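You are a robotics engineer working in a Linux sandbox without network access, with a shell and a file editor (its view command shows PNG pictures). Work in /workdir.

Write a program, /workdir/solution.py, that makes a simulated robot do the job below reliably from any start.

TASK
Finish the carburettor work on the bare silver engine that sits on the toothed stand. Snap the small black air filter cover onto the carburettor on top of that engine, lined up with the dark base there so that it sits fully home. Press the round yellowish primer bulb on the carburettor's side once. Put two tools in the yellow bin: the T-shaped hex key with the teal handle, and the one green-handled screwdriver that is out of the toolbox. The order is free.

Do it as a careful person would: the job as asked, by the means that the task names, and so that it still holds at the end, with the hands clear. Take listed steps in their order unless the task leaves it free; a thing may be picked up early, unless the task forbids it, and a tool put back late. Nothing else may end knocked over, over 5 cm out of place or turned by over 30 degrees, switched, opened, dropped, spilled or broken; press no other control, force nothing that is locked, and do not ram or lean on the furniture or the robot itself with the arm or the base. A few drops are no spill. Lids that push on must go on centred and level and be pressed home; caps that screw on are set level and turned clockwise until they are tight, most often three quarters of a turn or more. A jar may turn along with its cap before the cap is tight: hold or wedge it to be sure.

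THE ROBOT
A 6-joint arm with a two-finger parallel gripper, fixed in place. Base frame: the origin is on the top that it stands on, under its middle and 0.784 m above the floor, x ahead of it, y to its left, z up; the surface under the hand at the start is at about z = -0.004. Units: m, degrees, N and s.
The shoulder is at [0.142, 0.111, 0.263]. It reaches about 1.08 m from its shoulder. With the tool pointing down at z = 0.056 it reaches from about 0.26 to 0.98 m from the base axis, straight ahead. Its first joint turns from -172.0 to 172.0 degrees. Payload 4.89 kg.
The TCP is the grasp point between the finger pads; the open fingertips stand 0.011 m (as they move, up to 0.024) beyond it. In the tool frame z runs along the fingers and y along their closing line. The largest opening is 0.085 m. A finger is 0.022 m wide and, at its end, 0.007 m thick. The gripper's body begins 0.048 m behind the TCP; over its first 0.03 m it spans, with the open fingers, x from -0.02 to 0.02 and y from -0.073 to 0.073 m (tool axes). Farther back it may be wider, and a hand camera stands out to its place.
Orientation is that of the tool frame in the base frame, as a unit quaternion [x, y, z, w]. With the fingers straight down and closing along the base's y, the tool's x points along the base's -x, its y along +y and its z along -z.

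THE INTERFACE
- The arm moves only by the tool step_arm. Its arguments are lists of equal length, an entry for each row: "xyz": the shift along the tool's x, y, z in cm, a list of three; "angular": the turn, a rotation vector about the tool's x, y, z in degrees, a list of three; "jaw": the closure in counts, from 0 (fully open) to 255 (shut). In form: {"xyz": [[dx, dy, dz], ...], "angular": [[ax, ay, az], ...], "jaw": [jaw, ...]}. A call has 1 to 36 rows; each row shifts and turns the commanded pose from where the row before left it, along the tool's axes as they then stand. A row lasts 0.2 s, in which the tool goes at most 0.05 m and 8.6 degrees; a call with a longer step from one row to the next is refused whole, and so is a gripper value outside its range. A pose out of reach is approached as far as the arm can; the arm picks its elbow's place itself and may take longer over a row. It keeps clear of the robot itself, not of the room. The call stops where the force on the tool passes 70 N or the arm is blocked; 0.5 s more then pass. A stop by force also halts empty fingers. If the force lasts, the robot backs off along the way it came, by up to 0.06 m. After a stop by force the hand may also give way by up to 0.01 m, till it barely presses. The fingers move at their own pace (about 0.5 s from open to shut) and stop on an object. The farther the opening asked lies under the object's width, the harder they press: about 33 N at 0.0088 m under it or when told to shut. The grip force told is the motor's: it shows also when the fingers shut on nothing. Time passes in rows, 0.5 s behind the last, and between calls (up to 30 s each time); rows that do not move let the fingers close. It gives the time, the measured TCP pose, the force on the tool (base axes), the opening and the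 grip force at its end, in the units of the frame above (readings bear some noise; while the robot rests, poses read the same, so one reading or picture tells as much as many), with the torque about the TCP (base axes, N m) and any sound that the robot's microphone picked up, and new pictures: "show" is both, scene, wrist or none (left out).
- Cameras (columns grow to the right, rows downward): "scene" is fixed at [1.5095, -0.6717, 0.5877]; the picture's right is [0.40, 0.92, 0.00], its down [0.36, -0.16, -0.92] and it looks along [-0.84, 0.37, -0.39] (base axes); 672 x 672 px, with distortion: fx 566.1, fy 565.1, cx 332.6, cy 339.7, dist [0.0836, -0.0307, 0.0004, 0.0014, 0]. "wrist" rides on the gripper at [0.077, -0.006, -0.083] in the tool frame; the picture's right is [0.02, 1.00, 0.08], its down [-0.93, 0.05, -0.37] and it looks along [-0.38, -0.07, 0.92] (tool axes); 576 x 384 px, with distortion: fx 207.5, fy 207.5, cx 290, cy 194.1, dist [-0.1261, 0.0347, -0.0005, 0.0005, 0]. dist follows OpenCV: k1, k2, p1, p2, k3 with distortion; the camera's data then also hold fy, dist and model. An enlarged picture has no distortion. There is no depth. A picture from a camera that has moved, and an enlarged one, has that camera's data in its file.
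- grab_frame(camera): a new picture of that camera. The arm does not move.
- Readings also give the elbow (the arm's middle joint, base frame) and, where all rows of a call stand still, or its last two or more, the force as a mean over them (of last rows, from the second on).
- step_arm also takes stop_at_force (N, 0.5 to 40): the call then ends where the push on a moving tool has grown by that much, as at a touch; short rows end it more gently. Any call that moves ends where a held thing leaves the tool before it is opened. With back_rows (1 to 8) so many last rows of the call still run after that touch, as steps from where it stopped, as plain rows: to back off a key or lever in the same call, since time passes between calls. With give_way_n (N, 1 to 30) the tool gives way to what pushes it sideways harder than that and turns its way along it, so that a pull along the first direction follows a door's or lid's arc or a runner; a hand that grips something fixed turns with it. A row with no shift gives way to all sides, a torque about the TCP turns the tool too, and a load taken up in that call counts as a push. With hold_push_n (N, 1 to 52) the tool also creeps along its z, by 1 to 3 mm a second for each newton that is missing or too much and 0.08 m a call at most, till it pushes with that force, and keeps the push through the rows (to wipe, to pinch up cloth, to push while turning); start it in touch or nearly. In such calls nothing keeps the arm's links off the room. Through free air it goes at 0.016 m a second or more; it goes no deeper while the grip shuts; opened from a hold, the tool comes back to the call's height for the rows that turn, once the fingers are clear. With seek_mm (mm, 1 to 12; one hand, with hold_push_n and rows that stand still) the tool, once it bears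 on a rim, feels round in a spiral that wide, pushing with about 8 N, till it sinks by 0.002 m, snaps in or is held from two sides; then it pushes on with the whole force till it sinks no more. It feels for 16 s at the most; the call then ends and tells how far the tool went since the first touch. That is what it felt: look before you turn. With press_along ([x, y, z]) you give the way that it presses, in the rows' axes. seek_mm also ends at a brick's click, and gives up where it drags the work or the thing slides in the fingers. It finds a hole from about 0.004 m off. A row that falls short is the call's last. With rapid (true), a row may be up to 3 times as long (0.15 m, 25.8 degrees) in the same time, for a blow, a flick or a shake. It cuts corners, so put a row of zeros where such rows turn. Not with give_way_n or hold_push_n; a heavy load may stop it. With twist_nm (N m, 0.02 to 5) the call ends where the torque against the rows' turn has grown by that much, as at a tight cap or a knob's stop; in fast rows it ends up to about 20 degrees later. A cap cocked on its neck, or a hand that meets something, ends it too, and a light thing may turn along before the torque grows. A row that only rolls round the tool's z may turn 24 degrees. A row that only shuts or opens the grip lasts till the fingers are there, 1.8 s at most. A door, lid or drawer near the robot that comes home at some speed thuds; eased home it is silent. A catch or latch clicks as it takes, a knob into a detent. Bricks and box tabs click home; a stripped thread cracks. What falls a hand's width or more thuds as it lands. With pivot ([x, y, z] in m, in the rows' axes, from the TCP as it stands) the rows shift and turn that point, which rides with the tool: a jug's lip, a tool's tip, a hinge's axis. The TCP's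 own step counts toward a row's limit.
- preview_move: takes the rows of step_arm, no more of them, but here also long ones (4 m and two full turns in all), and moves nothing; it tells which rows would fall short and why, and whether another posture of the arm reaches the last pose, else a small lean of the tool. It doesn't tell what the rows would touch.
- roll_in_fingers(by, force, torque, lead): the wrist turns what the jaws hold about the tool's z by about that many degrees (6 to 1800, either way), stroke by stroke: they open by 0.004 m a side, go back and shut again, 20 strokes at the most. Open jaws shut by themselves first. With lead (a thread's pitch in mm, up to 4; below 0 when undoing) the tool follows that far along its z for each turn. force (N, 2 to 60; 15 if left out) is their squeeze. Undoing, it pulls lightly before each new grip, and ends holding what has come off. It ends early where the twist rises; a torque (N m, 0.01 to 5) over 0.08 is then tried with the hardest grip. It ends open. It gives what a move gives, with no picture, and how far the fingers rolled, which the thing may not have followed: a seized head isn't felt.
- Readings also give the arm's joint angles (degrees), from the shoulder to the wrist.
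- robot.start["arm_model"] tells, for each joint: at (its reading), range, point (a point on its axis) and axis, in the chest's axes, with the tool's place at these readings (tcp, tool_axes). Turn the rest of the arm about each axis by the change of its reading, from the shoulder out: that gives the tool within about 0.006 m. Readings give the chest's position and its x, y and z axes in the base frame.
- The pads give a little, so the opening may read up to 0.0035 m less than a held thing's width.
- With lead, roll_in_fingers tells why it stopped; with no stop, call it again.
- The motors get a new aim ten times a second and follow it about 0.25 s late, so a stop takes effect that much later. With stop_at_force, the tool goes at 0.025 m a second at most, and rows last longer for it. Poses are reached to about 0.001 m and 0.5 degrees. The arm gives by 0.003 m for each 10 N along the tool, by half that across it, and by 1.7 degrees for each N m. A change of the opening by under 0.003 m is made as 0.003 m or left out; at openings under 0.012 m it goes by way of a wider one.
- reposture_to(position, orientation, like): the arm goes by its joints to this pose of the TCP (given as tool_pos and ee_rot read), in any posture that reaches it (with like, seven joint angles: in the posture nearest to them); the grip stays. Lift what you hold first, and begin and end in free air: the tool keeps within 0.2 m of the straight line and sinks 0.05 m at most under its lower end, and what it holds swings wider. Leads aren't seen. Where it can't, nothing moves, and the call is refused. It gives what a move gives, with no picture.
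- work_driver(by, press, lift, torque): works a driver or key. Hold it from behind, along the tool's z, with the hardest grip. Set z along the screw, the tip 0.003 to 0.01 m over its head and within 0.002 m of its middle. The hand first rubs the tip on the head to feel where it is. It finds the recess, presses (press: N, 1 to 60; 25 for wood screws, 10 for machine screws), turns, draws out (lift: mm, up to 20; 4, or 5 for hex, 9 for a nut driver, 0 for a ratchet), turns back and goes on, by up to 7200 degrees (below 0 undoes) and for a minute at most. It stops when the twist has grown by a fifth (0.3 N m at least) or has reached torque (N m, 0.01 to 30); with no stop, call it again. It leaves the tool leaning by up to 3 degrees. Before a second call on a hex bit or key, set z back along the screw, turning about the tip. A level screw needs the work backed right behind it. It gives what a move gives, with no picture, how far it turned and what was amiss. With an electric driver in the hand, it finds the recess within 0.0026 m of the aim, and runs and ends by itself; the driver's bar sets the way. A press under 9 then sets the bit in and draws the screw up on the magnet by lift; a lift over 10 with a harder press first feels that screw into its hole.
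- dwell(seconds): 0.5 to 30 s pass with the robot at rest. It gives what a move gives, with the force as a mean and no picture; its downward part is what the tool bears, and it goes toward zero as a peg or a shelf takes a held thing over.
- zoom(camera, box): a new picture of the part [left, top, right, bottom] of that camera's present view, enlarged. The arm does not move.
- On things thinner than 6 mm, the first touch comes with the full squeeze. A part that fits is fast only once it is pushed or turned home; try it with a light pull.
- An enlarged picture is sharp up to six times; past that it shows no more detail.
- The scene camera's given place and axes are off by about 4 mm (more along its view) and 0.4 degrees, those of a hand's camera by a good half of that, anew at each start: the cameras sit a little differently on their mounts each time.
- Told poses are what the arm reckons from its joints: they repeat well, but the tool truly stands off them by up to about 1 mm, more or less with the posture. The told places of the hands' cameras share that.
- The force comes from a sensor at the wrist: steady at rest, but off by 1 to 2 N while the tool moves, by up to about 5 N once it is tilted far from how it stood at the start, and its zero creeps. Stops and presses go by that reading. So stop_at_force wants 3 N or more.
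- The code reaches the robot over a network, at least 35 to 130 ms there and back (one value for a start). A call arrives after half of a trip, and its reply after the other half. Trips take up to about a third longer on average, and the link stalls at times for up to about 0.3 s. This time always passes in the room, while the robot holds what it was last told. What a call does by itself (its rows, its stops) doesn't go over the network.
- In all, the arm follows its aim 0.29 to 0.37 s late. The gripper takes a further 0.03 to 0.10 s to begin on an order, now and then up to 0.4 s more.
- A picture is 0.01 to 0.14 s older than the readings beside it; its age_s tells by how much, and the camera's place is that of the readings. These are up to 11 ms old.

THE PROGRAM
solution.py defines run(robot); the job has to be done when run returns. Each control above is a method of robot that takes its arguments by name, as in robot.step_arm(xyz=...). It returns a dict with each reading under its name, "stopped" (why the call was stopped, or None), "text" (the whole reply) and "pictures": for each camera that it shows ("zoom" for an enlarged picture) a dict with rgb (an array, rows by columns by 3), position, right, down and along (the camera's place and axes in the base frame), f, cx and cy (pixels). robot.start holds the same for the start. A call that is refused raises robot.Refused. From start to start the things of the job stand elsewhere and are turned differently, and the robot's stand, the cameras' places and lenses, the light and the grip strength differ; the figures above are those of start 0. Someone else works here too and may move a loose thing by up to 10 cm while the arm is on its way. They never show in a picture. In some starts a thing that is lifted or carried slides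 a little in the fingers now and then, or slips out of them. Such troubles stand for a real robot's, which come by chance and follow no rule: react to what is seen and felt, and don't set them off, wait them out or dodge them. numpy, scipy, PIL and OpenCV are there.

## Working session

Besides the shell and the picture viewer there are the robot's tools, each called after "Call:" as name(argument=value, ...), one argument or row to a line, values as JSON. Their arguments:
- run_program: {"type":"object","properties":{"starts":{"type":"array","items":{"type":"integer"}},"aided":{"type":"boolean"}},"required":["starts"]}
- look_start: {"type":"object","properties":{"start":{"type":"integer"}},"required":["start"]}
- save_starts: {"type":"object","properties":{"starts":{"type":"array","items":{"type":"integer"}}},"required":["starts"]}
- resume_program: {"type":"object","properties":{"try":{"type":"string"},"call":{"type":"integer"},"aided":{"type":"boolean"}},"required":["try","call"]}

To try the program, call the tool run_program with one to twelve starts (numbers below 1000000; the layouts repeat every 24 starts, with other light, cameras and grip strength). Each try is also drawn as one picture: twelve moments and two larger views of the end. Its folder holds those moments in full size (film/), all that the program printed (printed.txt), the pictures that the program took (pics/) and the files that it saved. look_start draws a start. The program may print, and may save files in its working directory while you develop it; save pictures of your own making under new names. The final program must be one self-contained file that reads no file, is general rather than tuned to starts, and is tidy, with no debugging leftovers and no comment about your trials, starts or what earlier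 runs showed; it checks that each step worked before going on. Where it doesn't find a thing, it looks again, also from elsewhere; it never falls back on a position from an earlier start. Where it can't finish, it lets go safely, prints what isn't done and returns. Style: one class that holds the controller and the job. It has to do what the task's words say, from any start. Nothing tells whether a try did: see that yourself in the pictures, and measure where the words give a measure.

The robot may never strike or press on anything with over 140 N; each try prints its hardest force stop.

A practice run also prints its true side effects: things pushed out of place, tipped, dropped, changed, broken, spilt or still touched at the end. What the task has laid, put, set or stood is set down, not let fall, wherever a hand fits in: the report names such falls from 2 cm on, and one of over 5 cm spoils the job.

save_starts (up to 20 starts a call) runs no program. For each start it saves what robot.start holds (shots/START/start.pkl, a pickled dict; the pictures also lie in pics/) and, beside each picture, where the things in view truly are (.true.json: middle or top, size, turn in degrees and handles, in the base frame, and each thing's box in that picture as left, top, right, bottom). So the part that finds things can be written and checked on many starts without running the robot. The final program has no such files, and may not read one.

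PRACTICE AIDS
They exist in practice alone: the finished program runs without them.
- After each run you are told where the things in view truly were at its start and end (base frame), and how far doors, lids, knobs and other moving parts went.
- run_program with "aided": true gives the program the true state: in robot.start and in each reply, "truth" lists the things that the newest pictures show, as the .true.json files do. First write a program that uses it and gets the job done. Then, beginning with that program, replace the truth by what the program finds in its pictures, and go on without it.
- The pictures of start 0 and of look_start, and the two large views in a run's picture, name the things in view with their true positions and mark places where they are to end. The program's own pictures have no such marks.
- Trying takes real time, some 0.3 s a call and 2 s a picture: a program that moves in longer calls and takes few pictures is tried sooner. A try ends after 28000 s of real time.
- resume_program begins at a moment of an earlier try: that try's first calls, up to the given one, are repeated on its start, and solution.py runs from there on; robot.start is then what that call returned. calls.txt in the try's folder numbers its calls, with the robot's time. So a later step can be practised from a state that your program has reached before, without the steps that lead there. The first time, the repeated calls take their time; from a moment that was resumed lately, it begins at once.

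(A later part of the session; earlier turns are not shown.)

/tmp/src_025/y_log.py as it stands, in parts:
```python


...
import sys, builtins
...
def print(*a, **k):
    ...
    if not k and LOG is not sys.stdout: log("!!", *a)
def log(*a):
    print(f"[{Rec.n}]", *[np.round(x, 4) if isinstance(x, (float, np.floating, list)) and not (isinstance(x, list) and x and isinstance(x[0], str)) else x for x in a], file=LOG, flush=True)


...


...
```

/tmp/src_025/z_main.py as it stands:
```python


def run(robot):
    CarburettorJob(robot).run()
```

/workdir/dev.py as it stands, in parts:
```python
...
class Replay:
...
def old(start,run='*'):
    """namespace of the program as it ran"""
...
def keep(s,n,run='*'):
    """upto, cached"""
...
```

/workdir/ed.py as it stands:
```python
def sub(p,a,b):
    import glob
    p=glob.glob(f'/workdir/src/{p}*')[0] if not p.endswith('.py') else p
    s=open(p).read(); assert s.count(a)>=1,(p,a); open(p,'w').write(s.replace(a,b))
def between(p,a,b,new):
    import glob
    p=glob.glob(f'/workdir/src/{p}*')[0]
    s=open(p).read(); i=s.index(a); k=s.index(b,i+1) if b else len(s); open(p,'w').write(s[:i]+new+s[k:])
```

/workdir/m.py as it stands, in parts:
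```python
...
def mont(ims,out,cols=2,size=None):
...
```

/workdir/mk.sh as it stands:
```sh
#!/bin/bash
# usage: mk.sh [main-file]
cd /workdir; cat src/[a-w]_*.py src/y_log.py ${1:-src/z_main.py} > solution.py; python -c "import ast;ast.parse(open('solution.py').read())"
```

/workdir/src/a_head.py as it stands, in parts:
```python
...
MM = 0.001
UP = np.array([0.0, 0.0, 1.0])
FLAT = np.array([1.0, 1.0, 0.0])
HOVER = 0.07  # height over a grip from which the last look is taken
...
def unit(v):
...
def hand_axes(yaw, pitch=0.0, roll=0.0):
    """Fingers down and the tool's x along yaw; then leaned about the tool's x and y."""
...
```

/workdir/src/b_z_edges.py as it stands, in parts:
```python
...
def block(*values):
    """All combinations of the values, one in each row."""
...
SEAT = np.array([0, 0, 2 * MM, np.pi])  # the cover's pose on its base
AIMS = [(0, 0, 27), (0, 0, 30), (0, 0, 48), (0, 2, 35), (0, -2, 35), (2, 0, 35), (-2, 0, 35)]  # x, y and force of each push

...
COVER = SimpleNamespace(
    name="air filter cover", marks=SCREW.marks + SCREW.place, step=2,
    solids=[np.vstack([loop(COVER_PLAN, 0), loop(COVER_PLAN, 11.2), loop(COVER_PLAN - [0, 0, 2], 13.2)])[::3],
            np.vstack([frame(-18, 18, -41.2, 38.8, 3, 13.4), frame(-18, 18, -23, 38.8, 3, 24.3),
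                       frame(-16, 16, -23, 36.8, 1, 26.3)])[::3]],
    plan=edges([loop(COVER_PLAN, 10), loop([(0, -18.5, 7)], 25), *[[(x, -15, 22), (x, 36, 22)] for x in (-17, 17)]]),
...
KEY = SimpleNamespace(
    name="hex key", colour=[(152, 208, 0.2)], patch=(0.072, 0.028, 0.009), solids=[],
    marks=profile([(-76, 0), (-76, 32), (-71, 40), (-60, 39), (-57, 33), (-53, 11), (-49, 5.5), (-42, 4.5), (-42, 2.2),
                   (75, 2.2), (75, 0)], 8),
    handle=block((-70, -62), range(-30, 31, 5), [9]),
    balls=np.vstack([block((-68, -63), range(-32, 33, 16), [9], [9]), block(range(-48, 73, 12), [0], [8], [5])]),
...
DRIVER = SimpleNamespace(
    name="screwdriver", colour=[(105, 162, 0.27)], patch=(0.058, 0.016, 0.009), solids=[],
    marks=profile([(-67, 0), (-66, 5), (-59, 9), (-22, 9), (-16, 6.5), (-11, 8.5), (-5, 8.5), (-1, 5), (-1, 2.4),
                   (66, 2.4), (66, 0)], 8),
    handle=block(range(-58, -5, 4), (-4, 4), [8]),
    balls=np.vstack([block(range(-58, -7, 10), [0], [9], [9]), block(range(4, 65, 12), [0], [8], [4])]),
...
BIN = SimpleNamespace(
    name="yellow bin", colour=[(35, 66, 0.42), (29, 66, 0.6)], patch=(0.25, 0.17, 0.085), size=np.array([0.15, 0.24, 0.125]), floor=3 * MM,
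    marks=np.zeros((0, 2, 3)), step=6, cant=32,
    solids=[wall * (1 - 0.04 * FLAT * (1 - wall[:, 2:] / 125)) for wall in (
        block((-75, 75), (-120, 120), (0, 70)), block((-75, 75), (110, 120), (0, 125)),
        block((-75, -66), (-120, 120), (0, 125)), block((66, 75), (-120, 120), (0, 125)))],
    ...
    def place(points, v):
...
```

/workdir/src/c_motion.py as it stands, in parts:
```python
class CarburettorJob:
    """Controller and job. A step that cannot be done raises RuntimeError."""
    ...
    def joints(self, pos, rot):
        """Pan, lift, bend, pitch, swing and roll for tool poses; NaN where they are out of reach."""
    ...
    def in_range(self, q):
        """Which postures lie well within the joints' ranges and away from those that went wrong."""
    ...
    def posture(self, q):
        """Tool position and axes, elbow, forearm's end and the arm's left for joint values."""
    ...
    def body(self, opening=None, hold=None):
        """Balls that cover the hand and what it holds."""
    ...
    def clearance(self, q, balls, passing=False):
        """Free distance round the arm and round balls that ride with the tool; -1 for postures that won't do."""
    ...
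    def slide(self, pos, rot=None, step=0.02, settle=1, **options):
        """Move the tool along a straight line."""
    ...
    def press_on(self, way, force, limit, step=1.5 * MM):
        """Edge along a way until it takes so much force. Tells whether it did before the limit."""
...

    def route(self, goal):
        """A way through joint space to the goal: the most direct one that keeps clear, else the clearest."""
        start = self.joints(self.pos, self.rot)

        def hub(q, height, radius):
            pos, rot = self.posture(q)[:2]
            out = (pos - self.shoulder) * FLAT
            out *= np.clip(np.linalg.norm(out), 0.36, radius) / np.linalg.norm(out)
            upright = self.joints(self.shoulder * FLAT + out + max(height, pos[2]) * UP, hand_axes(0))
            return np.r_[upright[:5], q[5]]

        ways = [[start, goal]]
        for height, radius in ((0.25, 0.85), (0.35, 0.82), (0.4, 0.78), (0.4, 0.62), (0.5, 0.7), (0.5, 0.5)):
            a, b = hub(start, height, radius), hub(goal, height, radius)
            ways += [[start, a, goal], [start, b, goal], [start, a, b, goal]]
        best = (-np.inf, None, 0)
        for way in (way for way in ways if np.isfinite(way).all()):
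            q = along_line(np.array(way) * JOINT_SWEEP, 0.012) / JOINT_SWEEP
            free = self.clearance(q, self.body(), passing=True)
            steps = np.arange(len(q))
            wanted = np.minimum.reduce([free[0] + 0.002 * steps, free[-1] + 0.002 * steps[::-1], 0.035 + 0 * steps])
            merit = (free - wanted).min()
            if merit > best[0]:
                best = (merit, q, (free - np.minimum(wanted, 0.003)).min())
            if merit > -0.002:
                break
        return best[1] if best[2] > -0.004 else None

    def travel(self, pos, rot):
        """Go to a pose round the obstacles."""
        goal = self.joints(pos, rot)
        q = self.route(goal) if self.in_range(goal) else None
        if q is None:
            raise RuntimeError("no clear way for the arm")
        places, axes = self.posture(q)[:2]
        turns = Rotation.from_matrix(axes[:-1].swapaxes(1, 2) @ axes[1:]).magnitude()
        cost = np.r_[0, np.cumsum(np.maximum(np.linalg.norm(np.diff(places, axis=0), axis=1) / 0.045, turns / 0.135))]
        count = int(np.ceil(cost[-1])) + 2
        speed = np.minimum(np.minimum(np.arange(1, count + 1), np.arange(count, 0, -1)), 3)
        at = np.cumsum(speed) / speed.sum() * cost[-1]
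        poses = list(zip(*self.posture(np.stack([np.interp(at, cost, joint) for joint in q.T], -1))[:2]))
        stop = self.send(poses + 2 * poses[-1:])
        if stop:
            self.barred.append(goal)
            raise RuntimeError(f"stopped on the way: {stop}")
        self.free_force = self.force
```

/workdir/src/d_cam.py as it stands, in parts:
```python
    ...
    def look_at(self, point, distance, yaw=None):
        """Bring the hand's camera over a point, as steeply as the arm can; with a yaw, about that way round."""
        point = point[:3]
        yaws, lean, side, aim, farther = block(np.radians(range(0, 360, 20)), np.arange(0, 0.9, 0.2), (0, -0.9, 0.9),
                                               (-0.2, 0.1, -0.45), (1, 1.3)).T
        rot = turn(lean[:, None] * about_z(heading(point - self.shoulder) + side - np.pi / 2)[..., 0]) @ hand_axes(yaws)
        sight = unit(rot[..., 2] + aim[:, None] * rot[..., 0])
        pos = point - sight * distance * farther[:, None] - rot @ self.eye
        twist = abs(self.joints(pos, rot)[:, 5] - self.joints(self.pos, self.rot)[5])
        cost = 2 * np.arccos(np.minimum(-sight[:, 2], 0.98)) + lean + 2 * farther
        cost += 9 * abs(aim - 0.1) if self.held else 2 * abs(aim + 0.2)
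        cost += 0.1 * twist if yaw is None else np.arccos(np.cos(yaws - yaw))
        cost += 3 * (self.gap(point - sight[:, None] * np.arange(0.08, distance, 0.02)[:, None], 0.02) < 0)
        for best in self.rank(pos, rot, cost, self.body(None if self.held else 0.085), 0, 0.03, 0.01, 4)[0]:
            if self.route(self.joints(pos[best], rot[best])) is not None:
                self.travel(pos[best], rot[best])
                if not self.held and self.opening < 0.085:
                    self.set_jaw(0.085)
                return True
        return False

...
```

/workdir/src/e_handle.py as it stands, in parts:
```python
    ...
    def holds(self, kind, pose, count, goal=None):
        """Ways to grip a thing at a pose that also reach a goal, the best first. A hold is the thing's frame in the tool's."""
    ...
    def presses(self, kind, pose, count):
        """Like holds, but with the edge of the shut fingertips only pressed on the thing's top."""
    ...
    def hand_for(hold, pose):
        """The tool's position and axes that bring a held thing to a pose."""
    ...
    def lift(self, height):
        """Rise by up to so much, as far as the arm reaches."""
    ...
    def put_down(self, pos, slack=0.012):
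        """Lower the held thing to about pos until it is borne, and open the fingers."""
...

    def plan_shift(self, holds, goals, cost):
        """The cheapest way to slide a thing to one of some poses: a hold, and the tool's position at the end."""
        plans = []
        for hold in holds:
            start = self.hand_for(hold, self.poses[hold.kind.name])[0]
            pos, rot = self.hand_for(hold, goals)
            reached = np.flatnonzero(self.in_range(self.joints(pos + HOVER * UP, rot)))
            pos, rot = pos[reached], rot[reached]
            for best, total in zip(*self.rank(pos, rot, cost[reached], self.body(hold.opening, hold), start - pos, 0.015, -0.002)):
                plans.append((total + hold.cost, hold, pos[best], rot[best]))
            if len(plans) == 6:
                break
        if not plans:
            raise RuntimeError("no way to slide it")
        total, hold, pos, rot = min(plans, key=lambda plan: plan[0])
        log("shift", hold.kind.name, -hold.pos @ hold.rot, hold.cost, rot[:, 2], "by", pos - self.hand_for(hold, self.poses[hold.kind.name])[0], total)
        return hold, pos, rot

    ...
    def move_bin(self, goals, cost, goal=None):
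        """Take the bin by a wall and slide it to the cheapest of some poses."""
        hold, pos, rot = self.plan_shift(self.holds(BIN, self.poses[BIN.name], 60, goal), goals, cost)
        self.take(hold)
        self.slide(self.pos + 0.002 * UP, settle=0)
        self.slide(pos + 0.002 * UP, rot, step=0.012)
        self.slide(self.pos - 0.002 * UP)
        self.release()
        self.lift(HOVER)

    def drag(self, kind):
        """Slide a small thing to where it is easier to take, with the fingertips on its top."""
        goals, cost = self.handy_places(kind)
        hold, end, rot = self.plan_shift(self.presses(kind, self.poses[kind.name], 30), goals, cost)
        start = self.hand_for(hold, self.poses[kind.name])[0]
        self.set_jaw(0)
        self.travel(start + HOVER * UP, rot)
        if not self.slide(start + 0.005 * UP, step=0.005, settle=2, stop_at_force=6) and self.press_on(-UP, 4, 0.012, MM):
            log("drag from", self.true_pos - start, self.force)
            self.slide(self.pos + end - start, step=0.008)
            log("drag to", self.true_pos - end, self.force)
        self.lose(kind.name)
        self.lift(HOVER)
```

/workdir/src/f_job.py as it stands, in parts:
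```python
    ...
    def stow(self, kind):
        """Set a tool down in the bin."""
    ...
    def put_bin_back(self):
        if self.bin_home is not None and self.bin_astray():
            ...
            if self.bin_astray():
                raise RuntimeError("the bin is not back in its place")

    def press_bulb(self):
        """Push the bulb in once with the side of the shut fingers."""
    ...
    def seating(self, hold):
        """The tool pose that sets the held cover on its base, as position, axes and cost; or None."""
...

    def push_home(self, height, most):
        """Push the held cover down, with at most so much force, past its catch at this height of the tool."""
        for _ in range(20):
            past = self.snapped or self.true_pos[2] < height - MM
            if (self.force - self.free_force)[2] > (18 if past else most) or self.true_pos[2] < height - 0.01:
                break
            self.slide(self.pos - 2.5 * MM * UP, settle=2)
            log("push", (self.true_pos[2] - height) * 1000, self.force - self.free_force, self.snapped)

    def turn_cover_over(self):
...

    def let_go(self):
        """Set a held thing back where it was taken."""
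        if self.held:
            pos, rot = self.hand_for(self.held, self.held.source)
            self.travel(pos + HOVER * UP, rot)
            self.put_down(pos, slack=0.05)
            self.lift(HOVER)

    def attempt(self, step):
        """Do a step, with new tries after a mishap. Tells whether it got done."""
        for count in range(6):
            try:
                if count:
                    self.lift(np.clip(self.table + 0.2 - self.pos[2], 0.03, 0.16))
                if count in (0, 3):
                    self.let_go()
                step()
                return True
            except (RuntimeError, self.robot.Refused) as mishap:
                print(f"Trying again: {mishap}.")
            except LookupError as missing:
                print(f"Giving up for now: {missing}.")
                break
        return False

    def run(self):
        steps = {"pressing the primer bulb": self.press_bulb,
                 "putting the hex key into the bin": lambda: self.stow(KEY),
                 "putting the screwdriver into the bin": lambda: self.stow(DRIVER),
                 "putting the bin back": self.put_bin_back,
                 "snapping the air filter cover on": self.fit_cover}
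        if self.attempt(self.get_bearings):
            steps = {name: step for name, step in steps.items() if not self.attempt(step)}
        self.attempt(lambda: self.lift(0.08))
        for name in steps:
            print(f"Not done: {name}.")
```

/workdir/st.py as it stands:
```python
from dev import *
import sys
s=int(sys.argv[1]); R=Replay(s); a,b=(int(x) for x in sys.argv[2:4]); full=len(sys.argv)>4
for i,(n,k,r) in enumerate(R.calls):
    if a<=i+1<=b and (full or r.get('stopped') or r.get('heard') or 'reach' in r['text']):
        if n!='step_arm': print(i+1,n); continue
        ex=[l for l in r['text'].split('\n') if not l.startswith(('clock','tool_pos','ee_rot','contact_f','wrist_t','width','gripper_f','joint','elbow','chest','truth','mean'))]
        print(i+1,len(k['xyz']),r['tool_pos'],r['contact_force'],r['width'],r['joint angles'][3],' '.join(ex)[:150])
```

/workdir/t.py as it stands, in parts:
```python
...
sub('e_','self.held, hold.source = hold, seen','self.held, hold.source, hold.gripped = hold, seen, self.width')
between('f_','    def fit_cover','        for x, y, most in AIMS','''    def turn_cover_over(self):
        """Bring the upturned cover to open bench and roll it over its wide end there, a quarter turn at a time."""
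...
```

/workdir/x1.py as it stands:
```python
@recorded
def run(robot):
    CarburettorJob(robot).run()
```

```bash
cd /workdir && tail -22 runs/028_start35/solution.py; grep -v "air filter cover \[" runs/028_start35/log.txt | tail -22 | cut -c1-200; grep -v "air filter cover \[" runs/029_start5/log.txt | tail -42 | cut -c1-200
```

```text
        pickle.dump(dict(start=s.start, calls=s.calls), open("rec.pkl", "wb"))


def recorded(main):
    def go(robot):
        r = Rec(robot)
        try:
            main(r)
        finally:
            r.save()
    return go
@recorded
def run(robot):
    j = CarburettorJob(robot)
    j.attempt(j.get_bearings)
    def cycle():
        pos, rot = j.pick_up(COVER, j.seating)
        j.travel(pos + 0.03 * UP, rot)
        j.picture()
        j.let_go()
    for i in range(4):
        j.attempt(cycle)
[124] !! Trying again: no clear way for the arm.
[125] !! Trying again: no clear way for the arm.
[128] !! Trying again: no clear way for the arm.
[131] !! Trying again: no clear way for the arm.
[131] !! Trying again: no clear way for the arm.
[134] !! Trying again: no clear way for the arm.
[137] !! Trying again: no clear way for the arm.
[138] !! Trying again: no clear way for the arm.
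[141] !! Trying again: no clear way for the arm.
[144] !! Trying again: no clear way for the arm.
[144] !! Trying again: no clear way for the arm.
[147] !! Trying again: no clear way for the arm.
[150] !! Trying again: no clear way for the arm.
[151] !! Trying again: no clear way for the arm.
[154] !! Trying again: no clear way for the arm.
[157] !! Trying again: no clear way for the arm.
[157] !! Trying again: no clear way for the arm.
[160] !! Trying again: no clear way for the arm.
[163] !! Trying again: no clear way for the arm.
[164] !! Trying again: no clear way for the arm.
[167] !! Trying again: no clear way for the arm.
[170] !! Trying again: no clear way for the arm.
[37] base [ 0.6875 -0.2104  0.2818  4.796 ] 1.353
[39] base [ 0.6906 -0.213   0.2824  4.7926] 1.5057
[41] base [ 0.6875 -0.2106  0.2822  4.7936] 1.5106
[43] base [ 0.6856 -0.2135  0.2821  4.7938] 1.5168
[43] mount [-2.0171  0.6055  0.6202 -1.6237 -0.9276 -0.638 ] res 1.0086
[53] table -0.0059 -0.0085
[60] plan air filter cover 0.4614 (np.float64(0.4613739293794529), array([-0.    ,  0.0061,  0.0212]), array([ 0.    ,  0.2079, -0.9781]))
[70] gripped air filter cover 0.0612 [ 0.39 -0.23  0.19] 44.6 [ 0.0009 -0.0002  0.0003]
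[81] base [ 0.6881 -0.2129  0.2796  4.7935] 1.4705
[159] !! Trying again: the fingers met something over the air filter cover.
[163] base [ 0.688  -0.2129  0.2795  4.7933] 1.4327
[196] !! Trying again: the fingers met something over the air filter cover.
[200] base [ 0.6881 -0.2129  0.2794  4.7934] 1.5271
[209] !! Trying again: the fingers met something over the air filter cover.
[213] base [ 0.6879 -0.2128  0.2795  4.7939] 1.5137
[222] !! Trying again: the fingers met something over the air filter cover.
[226] base [ 0.688  -0.2129  0.2796  4.7942] 1.4598
[241] gripped air filter cover 0.0632 [-0.49  0.58  0.57] 44.7 [-0.0001 -0.0001  0.0002]
[267] quarter 0.0597 [-0.0011 -0.0015  0.0038] [-0.68  0.58  0.67]
[273] quarter 0.0597 [-0.0007 -0.0014  0.003 ] [-0.53  0.42  0.27]
[281] plan air filter cover 0.0 (np.float64(0.0), array([-0.    ,  0.008 ,  0.0193]), array([ 0., -0., -1.]))
[290] gripped air filter cover 0.0623 [0.47 0.11 0.61] 44.6 [ 0.     -0.0001 -0.0001]
[293] screw [-0.0986  2.5816  0.    ] 1.2709
[297] push 5.4203 [-0.33  0.22 -0.06] False
[298] push 2.9203 [-0.63  0.49  0.03] False
[299] push 1.3203 [-0.53  0.4   1.33] False
[300] push 1.1203 [-1.21  0.83  6.57] False
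[301] push 0.9203 [-1.83  1.17 10.69] False
[302] push -0.8797 [-2.86  1.28 13.93] False
[303] push -1.1797 [-6.31  1.43 17.62] True
[304] push -1.2797 [-6.88  3.92 23.71] True
```

```bash
cd /workdir && grep -v "air filter cover \[" runs/028_start35/log.txt | head -24 | cut -c1-200; cat >> dev.py <<'E'
def upto2(s,n,run='*'):
    """like upto, for any main"""
    ns=old(s,run); ns['log']=lambda *a:None; ns['print']=lambda *a:None
    R=Replay(s,run,stop=n); made=[]; C=ns['CarburettorJob']; init=C.__init__
    def grab(self,robot): made.append(self); init(self,robot)
    C.__init__=grab
    main=ns['run'].__closure__[0].cell_contents
    try: main(R)
    except End: pass
    j=CarburettorJob(R); j.__dict__.update(made[0].__dict__)
    if j.held: j.held.kind={k.name:k for k in (KEY,DRIVER,COVER,BIN)}[j.held.kind.name]
    return j
upto=upto2
E
python - <<'E'
from dev import *
j=keep(35,124,'028')
print(j.pos,j.rot,j.held.pos,j.held.rot, j.held.source, j.poses)
pos,rot,c=j.seating(j.held)
print(pos,rot,c)
g=j.joints(pos+0.03*UP,rot); s=j.joints(j.pos,j.rot)
print(np.degrees(s),np.degrees(g),j.in_range(g),j.clearance(np.stack([s,g]),j.body(),True))
print(j.route(g) is None)
E
```

```text
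[37] base [ 0.5252 -0.2061  0.2834  1.0206] 1.174
[39] base [ 0.5231 -0.2064  0.2831  1.0191] 1.46
[41] base [ 0.5254 -0.2057  0.2831  1.0186] 1.3217
[43] base [ 0.5246 -0.2037  0.2833  1.0187] 1.35
[43] mount [-0.4364 -1.0366 -1.1746  0.096   3.4937  0.4636] res 0.8734
[54] table -0.0042 -0.0077
[61] plan air filter cover 1.3957 (np.float64(1.395651685228119), array([0.    , 0.0092, 0.0214]), array([-0.    , -0.1045, -0.9945]))
[71] gripped air filter cover 0.0621 [0.48 0.03 0.91] 43.0 [-0.0003 -0.0002 -0.0001]
[76] !! Trying again: the air filter cover slipped out of the fingers.
[112] plan air filter cover 1.2566 (np.float64(1.256637061435917), array([0.    , 0.0145, 0.0207]), array([-0.   , -0.866, -0.5  ]))
[122] gripped air filter cover 0.0602 [1.37 0.36 1.87] 41.7 [-0.0002 -0.0001 -0.0001]
[123] !! Trying again: no clear way for the arm.
[124] !! Trying again: no clear way for the arm.
[125] !! Trying again: no clear way for the arm.
[128] !! Trying again: no clear way for the arm.
[131] !! Trying again: no clear way for the arm.
[131] !! Trying again: no clear way for the arm.
[134] !! Trying again: no clear way for the arm.
[137] !! Trying again: no clear way for the arm.
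[138] !! Trying again: no clear way for the arm.
[141] !! Trying again: no clear way for the arm.
[144] !! Trying again: no clear way for the arm.
[144] !! Trying again: no clear way for the arm.
[147] !! Trying again: no clear way for the arm.
[ 0.4505 -0.3344  0.1923] [[-0.0145  0.9996 -0.0251]
 [ 0.4998  0.029   0.8657]
 [ 0.866   0.     -0.5   ]] [-0.0107 -0.      0.0229] [[-0.    -0.5    0.866]
 [-1.     0.     0.   ]
 [-0.    -0.866 -0.5  ]] [ 0.4496 -0.3201 -0.0077  3.1706] {'carburettor': array([ 0.5241, -0.2051,  0.2803,  1.0202]), 'air filter cover': array([ 0.4496, -0.3201, -0.0077,  3.1706])}
[ 0.5364 -0.2127  0.303 ] [[-0.4261  0.5232 -0.738 ]
 [ 0.2616  0.8522  0.4531]
 [ 0.866   0.     -0.5   ]] 0.0
[-65.3613  51.1096  81.0831 -57.9076  19.7607  11.9707] [-36.7655  49.1563  55.6075 -59.8969  -4.5171  -2.6143] True [-0.0042  0.03  ]
True
```

```bash
cd /workdir && python st.py 5 150 240; python trk.py 5 70 260 cov; grep "air filter cover \[" runs/029_start5/log.txt | cut -c1-100; python - <<'E'
from dev import *
R=Replay(5,'029')
idx=[i+1 for i,c in enumerate(R.calls) if c[0]=='zoom' and 150<i<240]; print(idx)
ims=[R.calls[i-1][2]['pictures']['zoom']['rgb'][...,::-1].copy() for i in idx if i not in (163,200,213,226)]
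mont(ims[:2]+ims[-6:],'v/a.png',4,(420,420))
E
```

```text
159 16 [0.7939, 0.0548, 0.0427] [-0.4, 0.5, 0.4] 0.0745 48.9 stopped in row 11: the force on the tool changed by as much as was asked; the commanded pose now lies on the row's line, as far along as the tool got
196 16 [0.7944, 0.0551, 0.0417] [-0.2, 0.5, 0.2] 0.0745 49.0 stopped in row 12: the force on the tool changed by as much as was asked; the commanded pose now lies on the row's line, as far along as the tool got
209 16 [0.7945, 0.0551, 0.0426] [0.3, 0.2, 0.8] 0.0745 56.8 stopped in row 11: the force on the tool changed by as much as was asked; the commanded pose now lies on the row's line, as far along as the tool got
222 16 [0.7932, 0.0545, 0.0423] [0.5, 0.7, 0.2] 0.0745 57.1 stopped in row 12: the force on the tool changed by as much as was asked; the commanded pose now lies on the row's line, as far along as the tool got
76 cov [0.783, 0.053, 0.004] 124.0 180 [-0.009, 0.018]
129 cov [0.783, 0.052, 0.004] 124.0 180 [-0.009, 0.018]
152 cov [0.784, 0.049, 0.004] 124.0 180 [-0.009, 0.018]
188 cov [0.785, 0.048, 0.004] 124.0 180 [-0.009, 0.018]
258 cov [0.581, -0.569, 0.004] 132.0 180 [-0.009, 0.018]
[60] air filter cover [ 0.7039 -0.0068 -0.0085  5.3751] 1.2684 1.1058
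[62] air filter cover [ 0.7035 -0.0065 -0.0085  5.3852] 1.3505 0.9026
[79] air filter cover [ 0.7815  0.0553 -0.0085  5.3041] 1.1018 1.4768
[86] air filter cover [ 0.7785  0.0525 -0.0085  5.3073] 0.9543 1.4302
[86] shift air filter cover [ 0.0042 -0.0034  0.0504] 0.1047 [-0.046  -0.0938 -0.9945] by [0.0643 0.
[109] air filter cover [ 0.787   0.054  -0.0085  5.3029] 0.8167 1.2186
[109] shift air filter cover [0.0085 0.004  0.0504] 0.1047 [ 0.0584 -0.0867 -0.9945] by [0.0643 0.07
[132] air filter cover [ 0.7816  0.0557 -0.0085  5.2927] 0.9039 1.502
[132] shift air filter cover [0.0085 0.004  0.0504] 0.1047 [ 0.0585 -0.0866 -0.9945] by [0.0643 0.07
[155] air filter cover [ 0.7832  0.0529 -0.0085  5.3121] 0.9174 1.48
[157] air filter cover [ 0.7865  0.0484 -0.0085  5.2794] 0.8697 1.5726
[168] air filter cover [ 0.7874  0.0468 -0.0085  5.3189] 1.0479 1.4326
[168] shift air filter cover [0.0085 0.004  0.0504] 0.1047 [ 0.0593 -0.0861 -0.9945] by [0.0643 0.07
[191] air filter cover [ 0.7836  0.0523 -0.0085  5.2955] 0.9081 1.4655
[194] air filter cover [ 0.7842  0.047  -0.0085  5.2706] 0.5418 1.5861
[205] air filter cover [ 0.7819  0.0498 -0.0085  5.312 ] 1.0784 1.4619
[207] air filter cover [ 0.7872  0.0497 -0.0085  5.2884] 0.5933 1.5794
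[218] air filter cover [ 0.7804  0.049  -0.0085  5.3093] 1.1064 1.4707
[220] air filter cover [ 0.785   0.0469 -0.0085  5.3032] 0.8957 1.4669
[231] air filter cover [ 0.7882  0.046  -0.0085  5.3185] 1.0559 1.4062
[233] air filter cover [ 0.7863  0.0479 -0.0085  5.3078] 0.9236 1.6469
[252] put down air filter cover [ 0.0001 -0.0015  0.0001] [-2.34  1.03  7.62]
[261] air filter cover [ 0.5793 -0.5648 -0.0084  5.4315] 0.7662 1.5026
[281] air filter cover [ 0.5906 -0.5611 -0.0084  2.2991] 1.3178 1.1205
[283] air filter cover [ 0.5913 -0.5598 -0.0084  2.3074] 1.1653 1.0098
[155, 157, 163, 168, 191, 194, 200, 205, 207, 213, 218, 220, 226, 231, 233]
```

View /workdir/v/a.png

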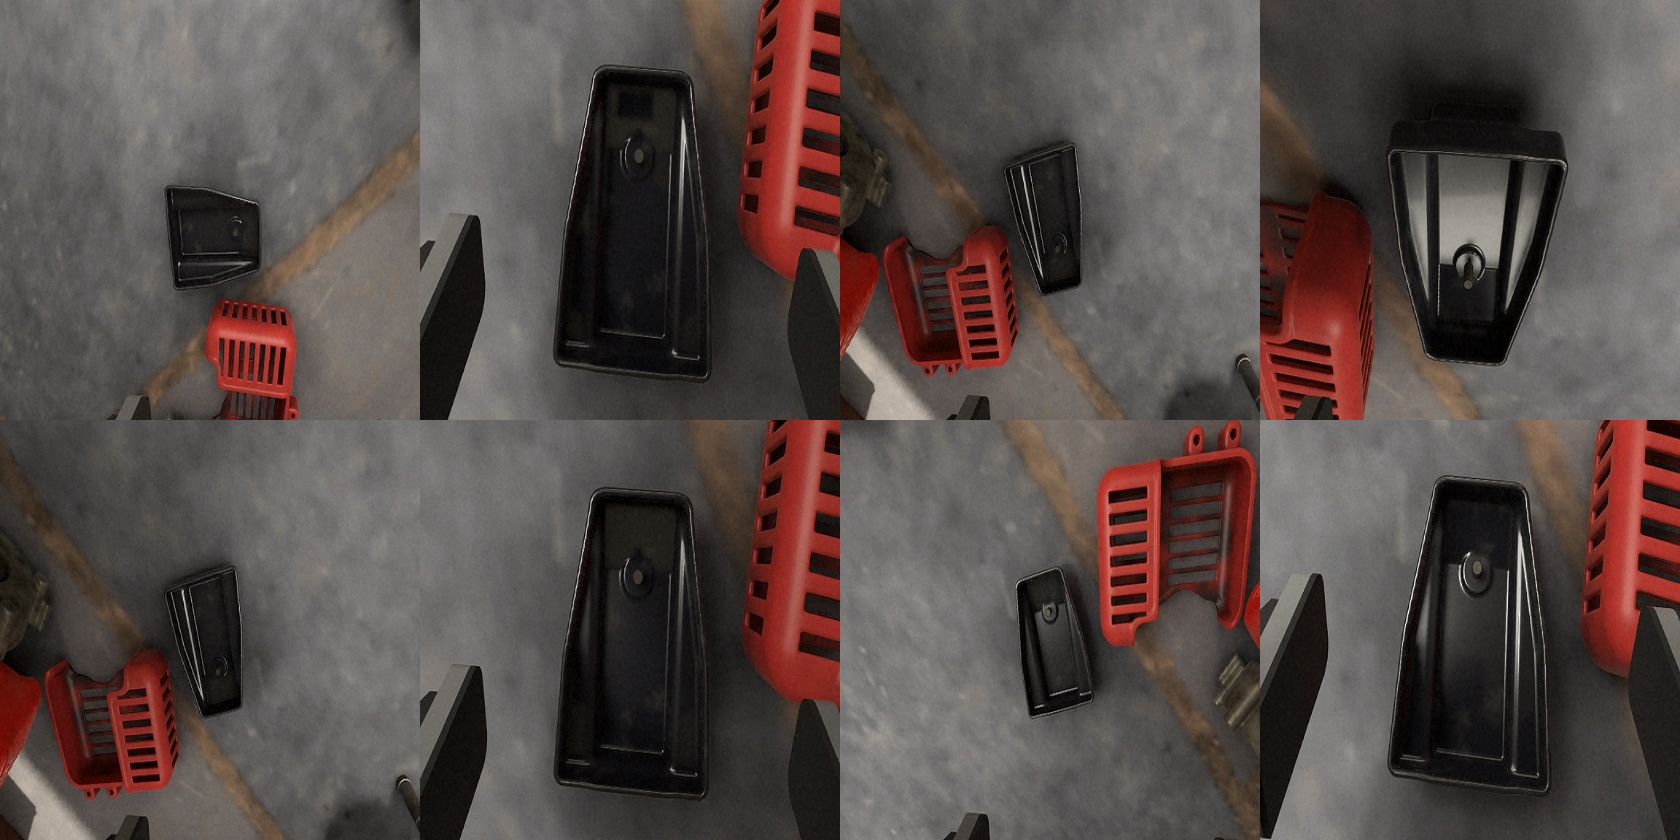

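```bash
cd /workdir && cp -r src /tmp/src_029 && python - <<'E'
from ed import *
sub('e_','self.press_on(-UP, 4, 0.012, MM):','self.press_on(-UP, 4, 0.032, MM):')
sub('e_','''    def plan_shift(self, holds, goals, cost):''','''    def plan_shift(self, kind, holds, goals, cost):''')
sub('e_','start = self.hand_for(hold, self.poses[hold.kind.name])[0]','start = self.hand_for(hold, self.poses[kind.name])[0]')
sub('e_','raise RuntimeError("no way to slide it")','raise RuntimeError(f"no way to slide the {kind.name}")')
sub('e_','self.plan_shift(self.holds(BIN','self.plan_shift(BIN, self.holds(BIN')
sub('e_','self.plan_shift(self.presses(','self.plan_shift(kind, self.presses(')
between('f_','    def push_home','    def turn_cover_over','''    def push_home(self, height, most):
        """Push the held cover down, with at most so much force, past its catch at this height of the tool."""
        for _ in range(20):
            if (self.force - self.free_force)[2] > (18 if self.snapped else most) or self.true_pos[2] < height - 0.01:
                break
            self.slide(self.pos - 2.5 * MM * UP, settle=2)
            log("push", (self.true_pos[2] - height) * 1000, self.force - self.free_force, self.snapped)

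''')
sub('b_z','AIMS = [(0, 0, 27), (0, 0, 30), (0, 0, 48), (0, 2, 35), (0, -2, 35), (2, 0, 35), (-2, 0, 35)]','AIMS = [(0, 0, 27), (0, 0, 32), (0, 0, 45), (0, 2, 32), (0, -2, 32), (2, 0, 32), (-2, 0, 32)]')
between('c_','    def route(self','        best = (-np.inf','''    def retreat(self, q):
        """The posture that a short straight move from this one leads to, in the freest direction and upward if in doubt."""
        pos, rot = self.posture(q)[:2]
        ways = unit(block((-1, 0, 1), (-1, 0, 1), (0.2, 1, 2.5)))
        moves = ways[:, None] * np.arange(0, 0.15, 0.02)[:, None]
        postures = self.joints(pos + moves, np.broadcast_to(rot, (*moves.shape, 3)))
        free = np.where(postures[..., 2] > 0.2, self.clearance(np.nan_to_num(postures), self.body(), passing=True), 0)
        best = postures[np.argmax(np.minimum(free, 30 * free).sum(1) + 0.01 * ways[:, 2])]
        return np.vstack([q, best[best[:, 2] > 0.2]])[-1]

    def route(self, goal):
        """A way through joint space to the goal: the most direct one that keeps clear, else the clearest."""
        start = self.joints(self.pos, self.rot)

        def hub(q, height, radius):
            pos, rot = self.posture(q)[:2]
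            out = (pos - self.shoulder) * FLAT
            out *= np.clip(np.linalg.norm(out), 0.36, radius) / np.linalg.norm(out)
            upright = self.joints(self.shoulder * FLAT + out + max(height, pos[2]) * UP, hand_axes(0))
            return np.r_[upright[:5], q[5]]

        ways = []
        for first, last in ((start, goal), (self.retreat(start), self.retreat(goal))):
            ways.append([start, first, last, goal])
            for height, radius in ((0.25, 0.85), (0.35, 0.82), (0.4, 0.78), (0.4, 0.62), (0.5, 0.7), (0.5, 0.5)):
                a, b = hub(first, height, radius), hub(last, height, radius)
                ways += [[start, first, *via, last, goal] for via in ([a], [b], [a, b])]
''')
E
python - <<'E'
from dev import *
j=keep(35,124,'028')
pos,rot,c=j.seating(j.held)
g=j.joints(pos+0.03*UP,rot); s=j.joints(j.pos,j.rot)
t=time.time(); q=j.route(g); print(time.time()-t)
print(j.posture(j.retreat(s))[0]-j.pos, j.posture(j.retreat(g))[0]-pos)
print(np.c_[j.posture(q)[0],j.clearance(q,j.body(),True)][::6])
E
```

```text
0.11436319351196289
[-0.0487 -0.0487  0.1219] [ 0.   -0.    0.17]
[[ 0.4505 -0.3344  0.1923 -0.0042]
 [ 0.4284 -0.3629  0.2516  0.0373]
 [ 0.402  -0.383   0.3137  0.04  ]
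 [ 0.401  -0.381   0.307   0.04  ]
 [ 0.4006 -0.3801  0.3012  0.04  ]
 [ 0.4005 -0.3801  0.2972  0.04  ]
 [ 0.4008 -0.3809  0.2951  0.04  ]
 [ 0.4012 -0.3819  0.295   0.04  ]
 [ 0.4016 -0.383   0.2971  0.04  ]
 [ 0.402  -0.3838  0.3013  0.04  ]
 [ 0.4021 -0.3838  0.3076  0.04  ]
 [ 0.4048 -0.3825  0.3156  0.04  ]
 [ 0.4202 -0.3782  0.3238  0.04  ]
 [ 0.435  -0.3721  0.3325  0.04  ]
 [ 0.4491 -0.3643  0.3419  0.04  ]
 [ 0.4623 -0.355   0.3519  0.04  ]
 [ 0.4747 -0.3442  0.3625  0.04  ]
 [ 0.4861 -0.3321  0.3737  0.04  ]
 [ 0.4965 -0.3189  0.3855  0.04  ]
 [ 0.5058 -0.3046  0.3978  0.04  ]
 [ 0.514  -0.2893  0.4106  0.04  ]
 [ 0.521  -0.2732  0.4239  0.04  ]
 [ 0.5269 -0.2565  0.4376  0.04  ]
 [ 0.5316 -0.2392  0.4516  0.04  ]
 [ 0.5351 -0.2215  0.4659  0.04  ]
 [ 0.5398 -0.2152  0.4498  0.04  ]
 [ 0.5424 -0.2172  0.4034  0.04  ]
 [ 0.5397 -0.2152  0.3564  0.04  ]]
```

```bash
cd /workdir && python - <<'E'
from ed import *
between('c_','    def retreat(self','        def hub(','''    def retreat(self, pos, rot):
        """Where a short straight move from a pose leads, in the freest direction and upward if in doubt."""
        ways = unit(block((-1, 0, 1), (-1, 0, 1), (0.2, 1, 2.5)))
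        places = pos + ways[:, None] * np.arange(0, 0.15, 0.02)[:, None]
        q = self.joints(places, np.broadcast_to(rot, (*places.shape, 3)))
        reached = q[..., 2] > 0.2
        free = self.clearance(np.nan_to_num(q), self.body(), passing=True) * reached
        best = np.argmax(np.minimum(free, 30 * free).sum(1) + 0.01 * ways[:, 2])
        return np.vstack([pos, places[best, reached[best]]])[-1]

    def route(self, pos, rot):
        """A way through joint space to a pose: the most direct one that keeps clear, else the clearest; or None."""
        start, goal = self.joints(self.pos, self.rot), self.joints(pos, rot)
        if not self.in_range(goal):
            return None

''')
sub('c_','''            pos, rot = self.posture(q)[:2]
            out = (pos - self.shoulder) * FLAT
''','''            place = self.posture(q)[0]
            out = (place - self.shoulder) * FLAT
''')
sub('c_','max(height, pos[2]) * UP, hand_axes(0))','max(height, place[2]) * UP, hand_axes(0))')
sub('c_','''        for first, last in ((start, goal), (self.retreat(start), self.retreat(goal))):
''','''        for first, last in ((start, goal), [self.joints(self.retreat(*end), end[1]) for end in ((self.pos, self.rot), (pos, rot))]):
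''')
sub('c_','''        goal = self.joints(pos, rot)
        q = self.route(goal) if self.in_range(goal) else None
''','''        q = self.route(pos, rot)
''')
sub('c_','self.barred.append(goal)','self.barred.append(q[-1])')
sub('d_','self.route(self.joints(pos[best], rot[best]))','self.route(pos[best], rot[best])')
sub('d_','''            goal = self.joints(pos, rot)
            if self.clearance(goal[None], self.body())[0] > 0 and self.route(goal) is not None:''','''            if self.clearance(self.joints(pos, rot)[None], self.body())[0] > 0 and self.route(pos, rot) is not None:''')
sub('f_','''                raise RuntimeError("the bin is not back in its place")
''','''                raise RuntimeError("the bin is not back in its place")
        self.bin_home = None
''')
between('f_','    def let_go',None,'''    def let_go(self):
        """Set a held thing back where it was taken; if the way there is barred, on what is under it."""
        if self.held:
            pos, rot = self.hand_for(self.held, self.held.source)
            if self.route(pos + HOVER * UP, rot) is not None:
                self.travel(pos + HOVER * UP, rot)
            self.put_down(self.pos * FLAT + pos * UP, slack=np.inf)
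            self.lift(HOVER)

    def back_off(self):
        self.lift(0.03)
        if self.pos[2] < self.table + 0.4:
            self.slide(self.retreat(self.pos, self.rot))

    def attempt(self, step):
        """Do a step, with new tries after a mishap. Tells whether it got done."""
        for count in range(6):
            try:
                if count:
                    self.back_off()
                if count == 3:
                    self.let_go()
                step()
                return True
            except (RuntimeError, ValueError, cv2.error, self.robot.Refused) as mishap:
                log(__import__("traceback").format_exc() if not isinstance(mishap, RuntimeError) else "")
                print(f"Trying again: {mishap}.")
            except LookupError as missing:
                log(__import__("traceback").format_exc())
                print(f"Giving up for now: {missing}.")
                break
        if step != self.let_go:
            self.attempt(self.let_go)
        return False

    def run(self):
        steps = {"pressing the primer bulb": self.press_bulb,
                 "putting the hex key into the bin": lambda: self.stow(KEY),
                 "putting the screwdriver into the bin": lambda: self.stow(DRIVER),
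                 "putting the bin back": self.put_bin_back,
                 "snapping the air filter cover on": self.fit_cover}
        for _ in range(2 if self.attempt(self.get_bearings) else 0):
            steps["putting the bin back"] = self.put_bin_back
            steps = {name: step for name, step in steps.items() if not self.attempt(step)}
        self.attempt(self.back_off)
        for name in steps:
            print(f"Not done: {name}.")
''')
sub('y_','''def log(*a):
''','''def log(*a):
    if len(a) == 1 and isinstance(a[0], str) and not a[0]: return
''')
E
./mk.sh x1.py
```

```text
(no output)
```

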